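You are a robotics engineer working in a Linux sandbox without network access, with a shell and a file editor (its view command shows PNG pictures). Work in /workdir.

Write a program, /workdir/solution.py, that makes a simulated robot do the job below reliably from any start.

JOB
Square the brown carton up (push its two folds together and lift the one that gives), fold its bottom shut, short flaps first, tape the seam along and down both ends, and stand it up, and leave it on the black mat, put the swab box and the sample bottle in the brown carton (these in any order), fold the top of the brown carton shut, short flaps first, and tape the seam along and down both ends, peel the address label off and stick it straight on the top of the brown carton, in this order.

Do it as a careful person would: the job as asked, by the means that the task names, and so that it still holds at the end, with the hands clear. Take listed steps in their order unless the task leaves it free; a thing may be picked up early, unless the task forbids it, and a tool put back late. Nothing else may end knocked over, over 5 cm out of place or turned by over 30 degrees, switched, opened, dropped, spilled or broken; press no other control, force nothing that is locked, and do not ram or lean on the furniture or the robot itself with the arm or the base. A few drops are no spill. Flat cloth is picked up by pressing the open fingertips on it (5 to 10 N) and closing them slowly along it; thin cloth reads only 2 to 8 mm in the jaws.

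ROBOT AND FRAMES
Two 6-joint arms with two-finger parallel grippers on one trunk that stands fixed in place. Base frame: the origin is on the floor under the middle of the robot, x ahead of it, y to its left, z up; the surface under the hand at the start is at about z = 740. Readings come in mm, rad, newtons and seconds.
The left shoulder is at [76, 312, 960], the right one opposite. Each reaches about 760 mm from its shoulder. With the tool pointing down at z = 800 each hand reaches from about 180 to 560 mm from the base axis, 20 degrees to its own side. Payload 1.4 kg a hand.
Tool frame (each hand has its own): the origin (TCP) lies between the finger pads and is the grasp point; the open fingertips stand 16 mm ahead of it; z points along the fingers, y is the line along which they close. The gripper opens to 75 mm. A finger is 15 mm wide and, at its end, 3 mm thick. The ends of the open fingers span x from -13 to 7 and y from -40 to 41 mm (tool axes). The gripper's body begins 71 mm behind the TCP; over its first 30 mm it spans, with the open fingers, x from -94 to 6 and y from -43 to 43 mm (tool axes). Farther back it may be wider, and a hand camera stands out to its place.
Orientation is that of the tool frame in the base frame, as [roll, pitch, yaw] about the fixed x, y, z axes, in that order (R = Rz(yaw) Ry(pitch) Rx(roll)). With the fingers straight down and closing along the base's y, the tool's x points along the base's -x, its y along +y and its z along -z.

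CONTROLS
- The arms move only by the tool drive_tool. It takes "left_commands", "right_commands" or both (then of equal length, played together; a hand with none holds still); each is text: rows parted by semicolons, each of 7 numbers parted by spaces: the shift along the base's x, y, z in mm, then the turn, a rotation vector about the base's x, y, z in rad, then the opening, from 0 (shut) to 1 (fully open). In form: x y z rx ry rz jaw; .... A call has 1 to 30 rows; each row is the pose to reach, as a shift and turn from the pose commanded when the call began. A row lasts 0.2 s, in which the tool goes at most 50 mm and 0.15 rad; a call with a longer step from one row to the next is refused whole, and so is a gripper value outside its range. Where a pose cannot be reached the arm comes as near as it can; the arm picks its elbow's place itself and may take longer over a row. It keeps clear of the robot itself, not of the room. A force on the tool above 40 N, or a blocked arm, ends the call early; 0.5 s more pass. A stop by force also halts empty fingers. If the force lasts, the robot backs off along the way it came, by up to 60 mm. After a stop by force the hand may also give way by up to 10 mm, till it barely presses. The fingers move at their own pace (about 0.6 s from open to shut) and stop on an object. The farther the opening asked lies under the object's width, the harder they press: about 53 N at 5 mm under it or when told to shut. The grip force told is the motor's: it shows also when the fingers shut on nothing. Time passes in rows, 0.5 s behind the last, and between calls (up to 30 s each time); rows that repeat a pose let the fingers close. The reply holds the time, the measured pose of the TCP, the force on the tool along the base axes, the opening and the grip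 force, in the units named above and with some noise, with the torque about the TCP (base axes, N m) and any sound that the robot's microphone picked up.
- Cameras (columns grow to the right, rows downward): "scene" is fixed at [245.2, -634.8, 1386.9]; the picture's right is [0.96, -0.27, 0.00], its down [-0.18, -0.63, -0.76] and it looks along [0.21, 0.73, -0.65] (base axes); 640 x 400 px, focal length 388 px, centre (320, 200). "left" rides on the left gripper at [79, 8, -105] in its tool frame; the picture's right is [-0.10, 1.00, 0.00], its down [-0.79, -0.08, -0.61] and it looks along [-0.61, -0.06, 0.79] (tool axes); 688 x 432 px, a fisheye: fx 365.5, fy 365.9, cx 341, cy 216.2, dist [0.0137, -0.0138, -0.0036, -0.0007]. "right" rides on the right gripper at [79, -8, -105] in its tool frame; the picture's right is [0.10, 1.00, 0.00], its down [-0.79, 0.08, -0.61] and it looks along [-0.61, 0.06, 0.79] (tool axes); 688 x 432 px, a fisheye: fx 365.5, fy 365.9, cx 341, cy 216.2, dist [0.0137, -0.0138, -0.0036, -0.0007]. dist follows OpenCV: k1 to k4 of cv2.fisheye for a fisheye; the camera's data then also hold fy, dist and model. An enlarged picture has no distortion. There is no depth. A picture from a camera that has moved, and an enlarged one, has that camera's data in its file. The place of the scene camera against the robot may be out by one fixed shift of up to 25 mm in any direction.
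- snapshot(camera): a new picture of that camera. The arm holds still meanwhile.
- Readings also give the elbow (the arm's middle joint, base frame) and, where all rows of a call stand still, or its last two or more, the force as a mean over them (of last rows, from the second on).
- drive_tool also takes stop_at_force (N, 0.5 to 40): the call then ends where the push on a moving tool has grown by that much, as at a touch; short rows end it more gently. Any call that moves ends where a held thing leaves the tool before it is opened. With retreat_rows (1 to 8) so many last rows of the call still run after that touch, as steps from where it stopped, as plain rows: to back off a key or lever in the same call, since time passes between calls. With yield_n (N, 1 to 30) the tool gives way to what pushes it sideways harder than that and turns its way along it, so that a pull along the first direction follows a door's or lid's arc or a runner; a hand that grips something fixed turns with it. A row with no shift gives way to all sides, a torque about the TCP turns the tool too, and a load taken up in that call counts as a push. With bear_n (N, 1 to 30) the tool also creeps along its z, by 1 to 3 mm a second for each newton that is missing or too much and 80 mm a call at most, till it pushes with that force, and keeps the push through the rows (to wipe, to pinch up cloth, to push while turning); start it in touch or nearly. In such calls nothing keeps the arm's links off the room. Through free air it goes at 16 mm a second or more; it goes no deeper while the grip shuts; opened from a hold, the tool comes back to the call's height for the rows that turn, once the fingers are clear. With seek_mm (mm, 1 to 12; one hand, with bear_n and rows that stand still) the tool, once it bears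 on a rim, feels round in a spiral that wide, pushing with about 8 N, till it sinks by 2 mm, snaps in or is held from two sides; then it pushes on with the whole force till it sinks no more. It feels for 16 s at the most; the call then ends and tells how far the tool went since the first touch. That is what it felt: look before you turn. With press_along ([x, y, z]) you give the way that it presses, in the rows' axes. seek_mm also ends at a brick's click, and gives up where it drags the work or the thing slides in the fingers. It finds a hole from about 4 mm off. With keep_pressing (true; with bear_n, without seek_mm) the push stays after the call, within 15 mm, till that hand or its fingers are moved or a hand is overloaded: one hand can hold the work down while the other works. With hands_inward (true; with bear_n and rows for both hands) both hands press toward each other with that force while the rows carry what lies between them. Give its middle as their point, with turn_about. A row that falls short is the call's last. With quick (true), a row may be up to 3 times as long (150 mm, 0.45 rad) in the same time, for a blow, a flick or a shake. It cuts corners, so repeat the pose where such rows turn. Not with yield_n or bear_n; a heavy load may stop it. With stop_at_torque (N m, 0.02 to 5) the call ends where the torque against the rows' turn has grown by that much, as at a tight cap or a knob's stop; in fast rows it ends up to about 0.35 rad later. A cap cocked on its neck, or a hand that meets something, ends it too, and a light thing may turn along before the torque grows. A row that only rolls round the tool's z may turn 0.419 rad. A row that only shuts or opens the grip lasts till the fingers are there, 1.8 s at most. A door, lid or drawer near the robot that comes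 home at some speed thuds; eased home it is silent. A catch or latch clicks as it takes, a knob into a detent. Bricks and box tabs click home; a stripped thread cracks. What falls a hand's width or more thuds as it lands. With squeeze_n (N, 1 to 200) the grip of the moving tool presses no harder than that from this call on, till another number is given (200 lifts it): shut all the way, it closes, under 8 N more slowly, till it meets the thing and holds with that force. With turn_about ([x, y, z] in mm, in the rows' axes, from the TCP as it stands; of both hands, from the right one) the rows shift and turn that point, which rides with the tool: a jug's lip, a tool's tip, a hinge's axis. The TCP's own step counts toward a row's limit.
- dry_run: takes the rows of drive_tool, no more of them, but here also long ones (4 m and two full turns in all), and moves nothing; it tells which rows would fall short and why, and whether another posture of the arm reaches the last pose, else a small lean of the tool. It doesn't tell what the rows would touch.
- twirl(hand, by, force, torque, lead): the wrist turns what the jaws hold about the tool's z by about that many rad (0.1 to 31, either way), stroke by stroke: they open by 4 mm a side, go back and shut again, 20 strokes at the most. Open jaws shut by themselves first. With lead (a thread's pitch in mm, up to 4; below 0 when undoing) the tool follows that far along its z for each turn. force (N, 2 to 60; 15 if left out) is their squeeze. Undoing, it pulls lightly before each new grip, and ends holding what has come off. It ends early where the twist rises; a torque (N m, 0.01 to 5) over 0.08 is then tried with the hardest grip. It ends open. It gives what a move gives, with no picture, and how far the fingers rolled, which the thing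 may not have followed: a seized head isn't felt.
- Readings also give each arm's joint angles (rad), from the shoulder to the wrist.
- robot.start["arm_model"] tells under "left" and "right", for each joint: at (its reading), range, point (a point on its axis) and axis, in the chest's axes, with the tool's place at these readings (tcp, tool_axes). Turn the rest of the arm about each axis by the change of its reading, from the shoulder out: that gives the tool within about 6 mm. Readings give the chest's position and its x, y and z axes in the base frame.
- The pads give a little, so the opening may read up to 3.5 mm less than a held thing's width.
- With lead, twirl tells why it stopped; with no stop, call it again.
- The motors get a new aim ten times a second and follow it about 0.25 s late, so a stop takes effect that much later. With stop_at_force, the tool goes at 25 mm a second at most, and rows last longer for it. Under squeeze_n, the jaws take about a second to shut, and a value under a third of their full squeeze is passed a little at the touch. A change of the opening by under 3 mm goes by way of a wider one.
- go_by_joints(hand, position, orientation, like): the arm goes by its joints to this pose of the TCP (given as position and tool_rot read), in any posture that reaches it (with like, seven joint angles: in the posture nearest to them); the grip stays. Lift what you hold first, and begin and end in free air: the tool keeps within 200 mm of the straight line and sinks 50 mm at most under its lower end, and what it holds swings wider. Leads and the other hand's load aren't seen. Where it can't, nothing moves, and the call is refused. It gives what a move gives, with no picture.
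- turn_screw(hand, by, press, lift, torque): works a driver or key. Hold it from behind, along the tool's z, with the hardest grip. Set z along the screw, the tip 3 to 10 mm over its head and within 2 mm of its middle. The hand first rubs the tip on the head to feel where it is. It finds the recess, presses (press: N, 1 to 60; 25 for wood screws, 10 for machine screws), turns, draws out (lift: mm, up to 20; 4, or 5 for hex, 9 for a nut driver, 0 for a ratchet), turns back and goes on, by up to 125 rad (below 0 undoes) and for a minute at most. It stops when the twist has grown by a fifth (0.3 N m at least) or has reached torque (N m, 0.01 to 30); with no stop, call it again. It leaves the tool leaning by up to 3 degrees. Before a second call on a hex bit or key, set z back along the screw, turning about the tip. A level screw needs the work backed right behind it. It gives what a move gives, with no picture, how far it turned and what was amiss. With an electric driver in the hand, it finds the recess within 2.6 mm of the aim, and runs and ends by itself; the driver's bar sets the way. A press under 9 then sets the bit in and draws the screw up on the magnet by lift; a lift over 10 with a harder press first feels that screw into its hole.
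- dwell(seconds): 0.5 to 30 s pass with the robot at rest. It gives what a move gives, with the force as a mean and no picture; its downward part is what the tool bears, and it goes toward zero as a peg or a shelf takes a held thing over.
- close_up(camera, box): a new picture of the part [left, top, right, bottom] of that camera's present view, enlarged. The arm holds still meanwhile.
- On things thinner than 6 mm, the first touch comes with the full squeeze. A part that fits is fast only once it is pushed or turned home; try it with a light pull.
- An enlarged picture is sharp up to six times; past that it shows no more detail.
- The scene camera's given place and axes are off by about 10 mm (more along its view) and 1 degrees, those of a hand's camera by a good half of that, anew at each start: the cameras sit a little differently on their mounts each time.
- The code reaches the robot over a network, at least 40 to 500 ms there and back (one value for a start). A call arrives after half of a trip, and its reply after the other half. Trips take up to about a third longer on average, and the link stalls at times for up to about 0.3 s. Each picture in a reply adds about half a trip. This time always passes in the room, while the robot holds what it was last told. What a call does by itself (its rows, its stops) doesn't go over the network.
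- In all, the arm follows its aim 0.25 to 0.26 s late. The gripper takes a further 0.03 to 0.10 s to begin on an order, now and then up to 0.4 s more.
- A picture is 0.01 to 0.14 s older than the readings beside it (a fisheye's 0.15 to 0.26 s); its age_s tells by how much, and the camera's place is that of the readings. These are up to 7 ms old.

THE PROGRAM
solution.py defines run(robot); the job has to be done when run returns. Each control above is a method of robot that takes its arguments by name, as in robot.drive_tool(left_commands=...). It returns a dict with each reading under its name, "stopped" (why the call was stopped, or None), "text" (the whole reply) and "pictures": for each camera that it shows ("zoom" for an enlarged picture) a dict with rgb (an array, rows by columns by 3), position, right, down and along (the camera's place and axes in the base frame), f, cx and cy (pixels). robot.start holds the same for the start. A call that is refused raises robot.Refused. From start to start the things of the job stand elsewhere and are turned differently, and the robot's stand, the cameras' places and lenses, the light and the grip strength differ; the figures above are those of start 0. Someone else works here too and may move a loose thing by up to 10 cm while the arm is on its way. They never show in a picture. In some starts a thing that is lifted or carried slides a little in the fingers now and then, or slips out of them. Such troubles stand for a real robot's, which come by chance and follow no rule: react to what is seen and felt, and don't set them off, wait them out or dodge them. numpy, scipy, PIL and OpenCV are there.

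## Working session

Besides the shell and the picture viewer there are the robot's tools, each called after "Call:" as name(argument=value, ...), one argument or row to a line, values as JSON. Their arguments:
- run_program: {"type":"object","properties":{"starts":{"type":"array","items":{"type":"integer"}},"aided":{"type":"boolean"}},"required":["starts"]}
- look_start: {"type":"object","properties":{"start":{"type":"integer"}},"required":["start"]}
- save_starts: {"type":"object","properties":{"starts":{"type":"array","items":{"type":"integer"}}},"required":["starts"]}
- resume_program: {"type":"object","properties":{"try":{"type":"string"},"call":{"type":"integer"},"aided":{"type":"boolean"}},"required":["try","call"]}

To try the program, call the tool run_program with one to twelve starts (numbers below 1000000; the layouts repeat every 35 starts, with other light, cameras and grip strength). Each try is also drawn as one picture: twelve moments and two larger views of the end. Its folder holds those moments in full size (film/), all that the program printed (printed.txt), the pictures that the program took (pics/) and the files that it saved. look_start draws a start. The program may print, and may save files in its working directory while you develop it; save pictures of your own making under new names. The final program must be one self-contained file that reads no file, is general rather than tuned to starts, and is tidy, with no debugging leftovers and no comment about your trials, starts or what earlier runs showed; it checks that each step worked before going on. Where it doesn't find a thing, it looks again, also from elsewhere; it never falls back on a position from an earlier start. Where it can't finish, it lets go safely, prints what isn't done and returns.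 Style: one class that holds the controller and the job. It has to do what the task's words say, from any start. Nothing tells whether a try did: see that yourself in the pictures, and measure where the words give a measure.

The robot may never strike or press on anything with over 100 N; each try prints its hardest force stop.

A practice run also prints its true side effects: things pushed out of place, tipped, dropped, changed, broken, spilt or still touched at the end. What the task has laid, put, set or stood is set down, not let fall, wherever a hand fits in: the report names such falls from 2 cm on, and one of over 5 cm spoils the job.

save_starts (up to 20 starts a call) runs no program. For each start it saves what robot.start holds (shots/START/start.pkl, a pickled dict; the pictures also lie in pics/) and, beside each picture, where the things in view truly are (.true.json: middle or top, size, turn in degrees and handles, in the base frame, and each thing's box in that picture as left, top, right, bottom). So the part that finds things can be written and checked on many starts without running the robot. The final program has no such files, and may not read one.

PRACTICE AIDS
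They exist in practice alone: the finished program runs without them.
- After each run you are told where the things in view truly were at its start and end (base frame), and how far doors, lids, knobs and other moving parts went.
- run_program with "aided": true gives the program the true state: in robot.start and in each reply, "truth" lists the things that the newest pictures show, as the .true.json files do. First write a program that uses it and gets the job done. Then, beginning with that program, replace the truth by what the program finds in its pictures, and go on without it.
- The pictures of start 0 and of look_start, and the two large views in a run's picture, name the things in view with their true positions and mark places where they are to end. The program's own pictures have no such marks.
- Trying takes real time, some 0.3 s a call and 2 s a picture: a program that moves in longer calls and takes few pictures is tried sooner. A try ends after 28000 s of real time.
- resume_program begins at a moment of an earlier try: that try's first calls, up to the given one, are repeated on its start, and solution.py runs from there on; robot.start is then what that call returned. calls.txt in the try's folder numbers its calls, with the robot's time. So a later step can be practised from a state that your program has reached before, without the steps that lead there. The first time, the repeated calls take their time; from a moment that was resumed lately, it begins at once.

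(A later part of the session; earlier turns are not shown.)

```bash
cd /workdir; ls; wc -l src/*.py; cat build; cat src/a_base.py src/b_things.py
```

```text
backup
build
cl
dev
last
logs
pics
res
runs
shots
solution.py
src
start0
view
   388 src/a_base.py
    94 src/b_things.py
   506 src/c_core.py
   103 src/d0_survey.py
   166 src/d1_square.py
   207 src/d2_pick.py
   127 src/d3_carry.py
   146 src/d4_fold.py
   141 src/d5_tape.py
   109 src/d6_load.py
   113 src/d7_label.py
   105 src/d9_work.py
     3 src/e_run.py
    34 src/hook.py
   102 src/z_dev.py
  2344 total
#!/bin/bash
# build [hook.py] : dev build with the hook file appended; "final" builds the clean program
cd /workdir
if [ "$1" = final ]; then python3 dev/strip.py; else cat src/[a-e]*_*.py src/z_dev.py ${1:-src/hook.py} > solution.py; fi
python3 -c "import ast;ast.parse(open('solution.py').read())" && wc -l solution.py
"""Squares, tapes, fills and labels a carton with two arms, guided by the hand cameras.

Lengths are in mm, angles in degrees and forces in N.  The arms' readings are off by some
degrees, so every picture also serves to calibrate them against the edges of the mat.  A place
is (x, y, yaw) on the table.  The carton is worked on with its seam along the base's y.
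"""
from types import SimpleNamespace

import cv2
import numpy as np
from scipy.sparse.csgraph import dijkstra
from scipy.spatial.distance import cdist
from scipy.spatial.transform import Rotation

# ----------------------------------------------------------------------------- geometry

X, Y, Z = np.eye(3)
ZERO = np.zeros(3)
DOWN = np.diag([-1.0, 1.0, -1.0])


def vec(*parts):
    return np.stack(np.broadcast_arrays(*parts), -1).astype(float)


def norm(v):
    return np.linalg.norm(v, axis=-1)


def unit(v):
    return v / (norm(v)[..., None] + 1e-12)


def sin(angle):
    return np.sin(np.radians(angle))


def cos(angle):
    return np.cos(np.radians(angle))


def atan(y, x):
    return np.degrees(np.arctan2(y, x))


def wrap(angle, period=360):
    return (angle + period / 2) % period - period / 2


def about(axis, angle):
    R = np.zeros(np.shape(angle) + (3, 3))
    i, j = (axis + 1) % 3, (axis + 2) % 3
    R[..., axis, axis] = 1
    R[..., i, i] = R[..., j, j] = cos(angle)
    R[..., j, i], R[..., i, j] = sin(angle), -sin(angle)
    return R


def rx(angle):
    return about(0, angle)


def ry(angle):
    return about(1, angle)


def rz(angle):
    return about(2, angle)


def spin(vector):
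    return Rotation.from_rotvec(np.radians(vector)).as_matrix()


def spin_of(R):
    return np.degrees(Rotation.from_matrix(R).as_rotvec())


def back(R):
    return np.swapaxes(R, -1, -2)


def grid(*axes):
    return np.stack(np.meshgrid(*axes, indexing="ij"), -1).reshape(-1, len(axes)).astype(float)


def at(place, point):
    """Where a point of a thing lies when the thing is at that place."""
    place = np.asarray(place, float)
    return place * (1, 1, 0) + (rz(place[..., 2]) @ np.asarray(point, float)[..., None])[..., 0]


def block(length, width, low, high, x=0.0, y=0.0):
    """Corners of a box: the lower ring, then the upper ring."""
    ring = [(x + a * length / 2, y + b * width / 2) for a, b in ((-1, -1), (1, -1), (1, 1), (-1, 1))]
    return np.array([(*corner, z) for z in (low, high) for corner in ring])


def drum(radius, low, high, x=0.0, y=0.0):
    ring = np.arange(0, 360, 30)
    return np.vstack([vec(x + 1.02 * radius * cos(ring), y + 1.02 * radius * sin(ring), z) for z in (low, high)])


def solid(place, corners):
    """The box round these corners, as an obstacle: centre, half sizes, axes."""
    low, high = corners.reshape(-1, 3).min(0), corners.reshape(-1, 3).max(0)
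    return at(place, (low + high) / 2), (high - low) / 2, rz(place[2])


def box_gap(centres, radii, solids):
    """The least gap between a set of balls (last axis) and the solids."""
    gap = np.full(centres.shape[:-2], np.inf)
    for middle, half, axes in solids:
        out = np.abs((centres - middle) @ axes) - half
        distance = norm(np.maximum(out, 0)) + np.minimum(out.max(-1), 0)
        gap = np.minimum(gap, (distance - radii).min(-1))
    return gap


def ball_gap(centres, radii, others, sizes):
    """The least gap between a set of balls (last axis) and other balls."""
    return ((cdist(centres.reshape(-1, 3), others) - sizes).min(1).reshape(centres.shape[:-1]) - radii).min(-1)


def climb(score, centre, spread, rng, first=1200, rounds=11):
    """Maximises a score of many guesses at once, by a narrowing random search."""
    spread = np.asarray(spread, float)
    guesses = np.vstack([centre, centre + spread * rng.uniform(-1, 1, (first, len(spread)))])
    for step in 0.2 * 0.62 ** np.arange(rounds):
        best = guesses[np.argsort(-score(guesses))[:10]]
        moved = np.repeat(best, 10, axis=0) + step * spread * rng.normal(size=(100, len(spread)))
        guesses = np.vstack([best, moved])
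    scores = score(guesses)
    return guesses[scores.argmax()], scores.max()


def slopes(function, x):
    value = function(x)
    return value, np.stack([(function(x + step) - value) / 0.01 for step in 0.01 * np.eye(len(x))], 1)


# ----------------------------------------------------------------------------- the arms

SIDES = {"left": 1, "right": -1}
OTHER = {"left": "right", "right": "left"}
LOWEST = np.array([-140.0, -88, 2, -88, -88, -118])
HIGHEST = np.array([140.0, 118, 175, 88, 88, 118])
STIFFNESS = np.array([300, 350, 350, 14, 13, 8]) * 1000 * np.pi / 180  # N mm a degree
SWEEP = np.array([7, 7, 6, 4, 3, 2])  # about how far a degree of each joint moves the hand
UPPER_ARM, FOREARM, FOREARM_BEND, WRIST = 264.0, 252.2, 13.76, 74.0
FLANGE = vec(44, 0, 166.5)  # from the wrist's centre to the TCP
TIP = vec(1.5, 0, 16)  # the middle of the shut fingertips
CORNER = vec(7, 0, 16)  # their corner at the camera's side
APEXES = vec(6, (-39, 39), 14.5)  # the open fingertips' outermost corners, as the camera sees them
NO_FIX = np.zeros(18)  # a fix holds joint offsets, the foot's shift and turn, the camera's shift and turn
FIX_SPREAD = np.repeat([2.5, 3, 0.8, 6, 0.8], [6, 3, 3, 3, 3])
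CAMERA_BALL, MOTOR_BALLS, UPPER_ARM_BALLS = -18, slice(-15, -13), slice(-7, -2)  # among the balls that fill an arm
PLAY = np.repeat([1.0, 0.25], 3)  # what a fix cannot tell of a camera's pose


def forward(side, fix, q):
    """The tool's pose (p, R), the joints' origins and their axes."""
    a, b, c, d, e, f = np.moveaxis(q + fix[:6], -1, 0)
    swing = spin(fix[9:12]) @ rz(a)
    wrist = swing @ ry(b + c + d - 180)
    R = wrist @ rx(e) @ DOWN @ rz(f)
    foot = vec(60, 300 * side, 960) + fix[6:9] + 0 * swing[..., 0]
    shoulder = foot + 20 * swing[..., 0]
    elbow = shoulder + UPPER_ARM * (swing @ ry(b))[..., 2]
    knuckle = elbow + FOREARM * (swing @ ry(b + c - FOREARM_BEND))[..., 2]
    centre = knuckle - WRIST * wrist[..., 2]
    axes = [swing[..., 2]] + [swing[..., 1]] * 3 + [wrist[..., 0], R[..., 2]]
    origins = [foot, shoulder, elbow, knuckle, centre, centre]
    return SimpleNamespace(p=centre + R @ FLANGE, R=R, origins=np.stack(origins, -2), axes=np.stack(axes, -2))


def inverse(side, fix, p, R):
    """The joint readings for a tool pose, and how many degrees they keep from their limits."""
    foot = spin(fix[9:12])
    centre = (p - R @ FLANGE - vec(60, 300 * side, 960) - fix[6:9]) @ foot
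    a = atan(centre[..., 1], centre[..., 0])
    local = back(foot @ rz(a)) @ R
    e = np.degrees(np.arcsin(np.clip(local[..., 1, 2], -1, 1)))
    pitch = wrap(atan(-local[..., 0, 2], -local[..., 2, 2]) + 60) - 60
    roll = back(ry(pitch) @ rx(e) @ DOWN) @ local
    out = np.hypot(centre[..., 0], centre[..., 1]) - 20 + WRIST * sin(pitch)
    up = centre[..., 2] + WRIST * cos(pitch)
    fold = (out ** 2 + up ** 2 - UPPER_ARM ** 2 - FOREARM ** 2) / (2 * UPPER_ARM * FOREARM)
    bend = np.degrees(np.arccos(np.clip(fold, -1, 1)))
    b = atan(out, up) - atan(FOREARM * sin(bend), UPPER_ARM + FOREARM * cos(bend))
    c = bend + FOREARM_BEND
    q = vec(a, b, c, pitch + 180 - b - c, e, atan(roll[..., 1, 0], roll[..., 0, 0])) - fix[:6]
    slack = np.minimum(q - LOWEST, HIGHEST - q).min(-1)
    unstretched = 0.985 - fold  # a nearly straight arm sways
    return q, np.minimum(slack, np.minimum(150 * unstretched, 65 * unstretched))


def hand_balls(jaw):
    """Balls (x, y, z, radius) that fill the gripper and its camera, in the tool's frame."""
    fingers = ((13, -2, 5, 2.5), (0, -13, 4, 4), (-18, -27, 3, 5.5), (-36, -40, 0, 8), (-52, -70, -2, 11))
    balls = [(x, side * (37.5 * jaw + radius), z, radius)
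             for side in (1, -1) for z, low, high, radius in fingers
             for x in np.linspace(low, high, 2 + (high - low > 25))]
    balls += [(x, y, -76, 17) for x in (-79, -54, -29, -4) for y in (-27, 0, 27)]
    balls += [(-40, 0, z, 30) for z in (-110, -145)] + [(-78, 0, -100, 16)]
    balls += [(x, 0, -125, 9) for x in (10, 35, 60)] + [(93, 0, -122, 18)]
    return np.array(balls, float)


def arm_balls(pose, held):
    """Centres and radii of balls that fill an arm in these poses, from the hand to the foot."""
    foot, shoulder, elbow, knuckle, centre = np.moveaxis(pose.origins[..., :5, :], -2, 0)
    links = ((centre, centre - 20 * pose.axes[..., 5, :], 34, 2), (knuckle, centre + 50 * pose.axes[..., 4, :], 34, 2),
             (elbow, knuckle, 40, 6), (shoulder, elbow, 42, 5), (foot - 50 * Z, shoulder, 50, 2))
    centres = [pose.p[..., None, :] + held[:, :3] @ back(pose.R)]
    centres += [np.linspace(start, end, count, axis=-2) for start, end, _, count in links]
    radii = [held[:, 3]] + [np.full(count, radius) for _, _, radius, count in links]
    return np.concatenate(centres, -2), np.concatenate(radii)


def link_balls(side, q):
    """The arm's links where the robot takes them to be when it keeps its arms apart."""
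    return arm_balls(forward(side, NO_FIX, q), np.zeros((0, 4)))


def aim(p, R, jaw=None, force=ZERO, point=TIP):
    """A pose to go to: a point of the tool at p, where it presses with that force."""
    return SimpleNamespace(p=np.asarray(p, float), R=R, jaw=jaw, force=np.asarray(force, float), point=point)


def on(place, p, R, jaw=None, force=ZERO, point=TIP):
    """An aim given in the frame of a thing at that place."""
    return aim(at(place, p), rz(place[..., 2]) @ R, jaw, at(place * Z, force), point)


def shifted(target, by, jaw=None):
    return aim(target.p + by, target.R, target.jaw if jaw is None else jaw, ZERO, target.point)


def pressing(target, force):
    return aim(target.p, target.R, target.jaw, force, target.point)


def over(target, side, height, jaw=None):
    """The aim drawn back along the fingers; far from the shoulder, the hand also leans back toward it."""
    out = (target.p - vec(60, 300 * side, 0)) * (1, 1, 0)
    R = spin(np.cross(unit(out), Z) * height * np.clip((norm(out)[..., None] - 330) / 1000, 0, 0.2)) @ target.R
    return aim(target.p - height * R[..., 2], R, target.jaw if jaw is None else jaw, ZERO, target.point)


def both(way):
    """The aims of both hands, from a function of the side."""
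    return {hand: way(side) for hand, side in SIDES.items()}


def leaning(side, pitch, lean):
    """Fingers down, the hand pitched toward the robot and leaning to its own side."""
    return ry(-pitch) @ rx(-side * lean) @ DOWN


# ----------------------------------------------------------------------------- pictures

FOCAL, WIDTH, HEIGHT = 340.0, 1000, 620  # the pinhole camera that the fisheyes are redrawn as
MIDDLE = vec(WIDTH / 2, HEIGHT / 2)


def project(eye, points):
    local = (points - eye[0]) @ eye[1]
    return MIDDLE + FOCAL * local[..., :2] / np.maximum(local[..., 2:], 10)


def rays(pixels):
    return unit(np.concatenate([(pixels - MIDDLE) / FOCAL, np.ones_like(pixels[..., :1])], -1))


def nudged(eye, change):
    return eye[0] + change[:3], spin(change[3:]) @ eye[1]


def sample(image, pixels):
    pixels = pixels.astype(np.float32)
    return cv2.remap(image, pixels[..., 0], pixels[..., 1], cv2.INTER_LINEAR, borderMode=cv2.BORDER_REPLICATE)


def ramp(value, middle, width):
    return np.clip((value - middle) / width, -1, 1)


def evidence(view, kind):
    """For each pixel, from -1 to 1, whether it shows that colour; 0 where it cannot tell."""
    red, yellow, light = view.tones.astype(np.float32)
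    brown = np.minimum(ramp(red + yellow, 0.24, 0.1), ramp(red, 0.05, 0.06))
    gaudy = ramp(red + yellow, 0.8, 0.15)
    found = {
        "brown": lambda: np.minimum(brown, (1 - gaudy) / 2),
        "gaudy": lambda: np.maximum(np.minimum(gaudy, ramp(red, 0.2, 0.1)), np.minimum(brown, 0)),
        "green": lambda: np.minimum(ramp(-red, 0.3, 0.12), ramp(yellow, -0.12, 0.1)),
        "blue": lambda: np.minimum(ramp(-yellow, 0.42, 0.12), ramp(light, -1.5, 0.2)),
        "shaded blue": lambda: ramp(-yellow, 0.36, 0.12),
        "dark": lambda: np.minimum(ramp(-light, 0.42, 0.2), ramp(-light - 8 * (red + yellow), 1.25, 0.45))
        * (1 - brown) / 2,
        "white": lambda: np.minimum(ramp(light, -0.55, 0.25), ramp(-yellow, 0.012, 0.045)),
    }[kind]()
    return found * ~view.hidden


def cover(view, kind, outlines):
    """The evidence for a colour summed over silhouettes, each that of some prisms, given their corners' pixels."""
    if kind not in view.sums:
        view.sums[kind] = cv2.integral(evidence(view, kind), sdepth=cv2.CV_32F)
    outlines = outlines.astype(np.float32) + 0.5
    count = outlines.shape[2] // 2
    ring, following = np.arange(count), (np.arange(count) + 1) % count
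    starts = outlines[:, None, :, np.r_[ring, ring + count, ring]]
    spans = outlines[:, None, :, np.r_[following, following + count, ring + count]] - starts
    rows = outlines[..., 1]
    cuts = np.linspace(rows.min((1, 2)), rows.max((1, 2)), 33, axis=1, dtype=np.float32)[..., None]
    upper, lower = cuts[:, :-1], cuts[:, 1:]
    along = ((upper + lower)[..., None] / 2 - starts[..., 1]) / (spans[..., 1] + 1e-4)
    columns, crossed = starts[..., 0] + along * spans[..., 0], np.abs(along - 0.5) <= 0.5
    left = np.sort(np.where(crossed, columns, WIDTH).min(3).clip(-1, WIDTH), 2)
    right = np.sort(np.where(crossed.any(3), np.where(crossed, columns, -1).max(3), WIDTH).clip(-1, WIDTH), 2)
    left[..., 1:] = np.maximum(left[..., 1:], right[..., :-1])
    corners = ((right, lower, 1), (left, lower, -1), (right, upper, -1), (left, upper, 1))
    return sum(sign * sample(view.sums[kind], vec(x, y.clip(-1, HEIGHT)).reshape(len(x), -1, 2))
               for x, y, sign in corners).sum(1)


def match(views, shape, places):
    """How well a shape, a list of (colour, corners, weight), fits the pictures at each place."""
    return sum(weight * cover(view, kind, project(view.eye, at(places[:, None, None], corners)))
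               for view in views for kind, corners, weight in shape)


def fill(views, shape, place):
    """The mean share of a shape's parts that shows their colours, and the share of the first that is in sight."""
    counts = np.zeros((len(shape), 4))
    for view in views:
        taken = view.hidden
        for count, (kind, corners, _) in zip(counts, shape):
            pixels = project(view.eye, at(place, corners.reshape(-1, 3)))
            hull = cv2.convexHull(pixels.clip(-3000, 3000).astype(np.int32))
            within = cv2.fillConvexPoly(np.zeros((HEIGHT, WIDTH), np.uint8), hull, 1) > 0
            values = evidence(view, kind)[within & ~taken]
            count += (values > 0).sum(), (values < 0).sum() + (values == 0).sum() / 5, len(values), cv2.contourArea(hull)
            taken = taken | within
    right, wrong, seen, whole = counts.T
    return (right / (right + wrong + 1)).mean(), seen[0] / (whole[0] + 1)


def rim(length, width, z):
    """Points along the edges of a rectangle, and the edges' outward normals."""
    corners = block(length, width, z, z)[:4]
    spans = np.roll(corners, -1, 0) - corners
    steps = np.linspace(0.03, 0.97, 36)[:, None, None]
    return (corners + steps * spans).reshape(-1, 3), np.tile(unit(np.cross(spans, Z)), (36, 1))


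def find_edges(view, eye, points, normals, kind, reach):
    """Seeks a colour's edge near these points; gives which were found, and their planes through the camera."""
    pixels = project(eye, points)
    along = unit(project(eye, points + np.cross(Z, normals)) - pixels)
    across = along[:, ::-1] * (1, -1)
    across *= np.sign(((project(eye, points + normals) - pixels) * across).sum(1))[:, None]
    offsets = np.arange(-reach - 5, reach + 6)
    line = (pixels[:, None] + offsets[:, None] * across[:, None]).clip(-1, WIDTH)
    colour = sample(evidence(view, kind), line)
    windows = np.lib.stride_tricks.sliding_window_view(colour, 11, axis=1)
    step = np.minimum(windows[..., :3].mean(2), -windows[..., -3:].mean(2))
    sharp = windows[..., :5].mean(2) - windows[..., 6:].mean(2)
    best = np.argmax((step + sharp) * (1 - 0.3 * np.abs(offsets[5:-5]) / reach), 1)
    found = step[np.arange(len(best)), best] > 0.45
    pixels = pixels + across * (best - reach)[:, None]
    line = (pixels[:, None] + np.arange(-4, 4.1, 0.5)[:, None] * across[:, None]).clip(-1, WIDTH)
    profile = sample(view.rgb, line).astype(float)
    outside = profile[:, -3:].mean(1, keepdims=True)
    contrast = profile[:, :3].mean(1, keepdims=True) - outside
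    inside = ((profile - outside) * contrast).sum(2) / ((contrast ** 2).sum(2) + 1e-6)
    pixels = pixels + across * (inside.clip(0, 1).sum(1) / 2 - 4.25)[:, None]
    return found, unit(np.cross(rays(pixels), rays(pixels + along)))


def misfit(eye, points, planes):
    """By about how many pixels the points miss their planes."""
    local = ((points - eye[0])[..., None, :] @ eye[1])[..., 0, :]
    return FOCAL * (unit(local) * planes).sum(-1)


# ----------------------------------------------------------------------------- the things

TABLE, MAT_TOP = 740.0, 742.0
MAT_SIZE, FLAT_SIZE = (290, 390), (241, 342)
RIMS = {"mat": (*rim(*MAT_SIZE, MAT_TOP), "dark", 1.2), "flat": (*rim(*FLAT_SIZE, 751), "brown", 3.5)}
PLATFORM = solid(ZERO, block(336, 880, 800, 868))
FURNITURE = {  # round the mat
    "rack": block(600, 600, 0, 2000, 355, 680),
    "leaflet": block(300, 500, TABLE, 1010, 370, 0),
    "wall": block(300, 3000, 0, 2000, 520, 0),
    "towel": block(190, 400, TABLE, 798, -25, -615),
    "clutter": block(300, 300, TABLE, 800, 220, -650),
}
END, SIDE, BOARD, FLAP = 103.5, 73.5, 3.5, 70.0  # the carton's half length, half width, board and flaps
BOTTOM, TOP = 916.0, 848.0  # the height of its shut flaps when it stands upside down, and upright
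TALL, SHUT = (block(2 * SIDE, 2 * END, MAT_TOP, top) for top in (BOTTOM, TOP))
LYING = block(174, 2 * END, MAT_TOP, 889)
LABEL_SIZE, FEEDER_EDGE = (114, 76), -33


def flapped(top, angles):
    """The standing carton's body and its upper flaps (near, far, left, right), bent in by these angles."""
    parts = [block(2 * SIDE, 2 * END, MAT_TOP, top - 1)]
    for angle, out, far, half in zip(angles, (-X, X, Y, -Y), (71.5, 71.5, 101.5, 101.5), (END, END, 70, 70)):
        plate = block(BOARD, 2 * half, 0, FLAP) @ back(rz(atan(out[1], out[0])) @ ry(-angle))
        parts.append(plate + far * out + (top - 2) * Z)
    return np.array(parts)


SHAPES = {
    "flat": [("brown", block(*FLAT_SIZE, 745, 751), 1)],
    "box": [("green", block(105, 45, TABLE, 780), 1)],
    "bottle": [("blue", drum(19, 798, 814), 1)],
    "gun": [("gaudy", block(120, 22, 755, 783, -93, -17), 1), ("gaudy", drum(55, 745, 795, 37, 7.5), 1)],
    "label": [("white", block(*LABEL_SIZE, 815, 815), 1), ("dark", block(118, 120, TABLE, 814, 26), 1),
              ("dark", block(*LABEL_SIZE, 815, 815), -2)],
}
BUTT_END = [("gaudy", block(24, 20, 783, 783, x, -17), weight) for x, weight in ((-141, 10), (-165, -10))]
HAUNTS = {  # the hand that handles a thing, and the middle and spread of its places round the mat
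    "gun": ("right", (50, -320, 0), (170, 130, 180)),
    "box": ("left", (0, 240, 0), (230, 160, 90)),
    "bottle": ("left", (20, 210, 0), (250, 190, 0)),
    "label": ("left", (130, 270, 0), (130, 110, 50)),
}
BULK = {
    "label": [block(118, 120, TABLE, 816, 26), block(*LABEL_SIZE, 811, 816)],
    "box": [SHAPES["box"][0][1]],
    "bottle": [drum(23, TABLE, 814)],
    "gun": [block(130, 24, TABLE, 785, -88, -17), block(112, 112, TABLE, 798, 37, 7.5),
            block(65, 48, TABLE, 798, 122, -40)],
}
BALLS = {  # balls that fill the things that are carried
    "gun": np.array([(x, -17, 769, 17) for x in range(-140, -30, 20)] + [(105, -30, 769, 22)]
                    + [(37 + 30 * cos(a), 7.5 + 30 * sin(a), 769, 30) for a in range(0, 360, 45)]
                    + [(141, -50, z, 12.5) for z in (754, 769, 784)] + [(125, -30, z, 7) for z in (749, 769, 789)]),
    "box": grid((-32, 0, 32), [0], [760], [29]),
    "bottle": grid([0], [0], (764, 792), [28]),
}
GRIPS = {  # the fingers' least opening before the grip, their squeeze, and the widths that they may then read
    "gun": (0.7, 200, (15, 27)), "box": (0.8, 25, (36, 54)), "bottle": (0.75, 25, (32, 41)),
}
SQUARING_HANDS = (0, 0, 30, 28), (-40, 0, 23, 16), (40, 25, 35, 30)  # liked, least and most
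HANDLES = {"box": (12, 775), "bottle": (0, 816)}  # the box is held off centre, to lie clear of the right flap
BUTT, NECK = vec(-75, -17, 766), vec(-52, -17, 766)  # where the gun's handle is gripped
PRESSES = 9, 12, 15  # of the roller on the seam, try by try
GUN_WEIGHT, GUN_BALANCE = 4.3, vec(10, -5, 769)
ROLLER, ROLLER_RADIUS = vec(141, -50, 769), 12.5


def by_the_neck(turn=0.0, shift=0.0):
    """The TCP and the tool's axes in the gun's frame, the gun being turned about the jaws and shifted along the fingers."""
    R = rz(180) @ DOWN @ ry(-turn)
    return NECK - shift * R[..., 2], R


def lying_tube(angle):
    """Corners of the carton opened by that angle, about the middle of the long wall that it lies on."""
    lean, rise = 140 * cos(angle), 140 * sin(angle) + 2 * BOARD
    ring = ((-END, 0 * rise), (END, 0 * rise), (END - lean, rise), (-END - lean, rise))
    return np.stack([vec(x, y, MAT_TOP + z) for x in (-120.5, 120.5) for y, z in ring], -2)


def standing_tube(angle):
    """Corners of the same when it stands on its top flaps, about its middle."""
    return np.stack([vec(x * sin(angle), y - x * cos(angle), z)
                     for x, y, z in block(2 * SIDE, 2 * END, MAT_TOP, 983)], -2)


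def pinch(place, side, point, pitch, off=0, force=0):
    """A shut hand on an end wall of the carton, which it touches with one corner only, so that the carton can pivot."""
    R = leaning(side, pitch, 38) @ rz(-20 * side)
    return on(place, point + side * (END + off) * Y, R, 0, -side * force * Y, CORNER)
```

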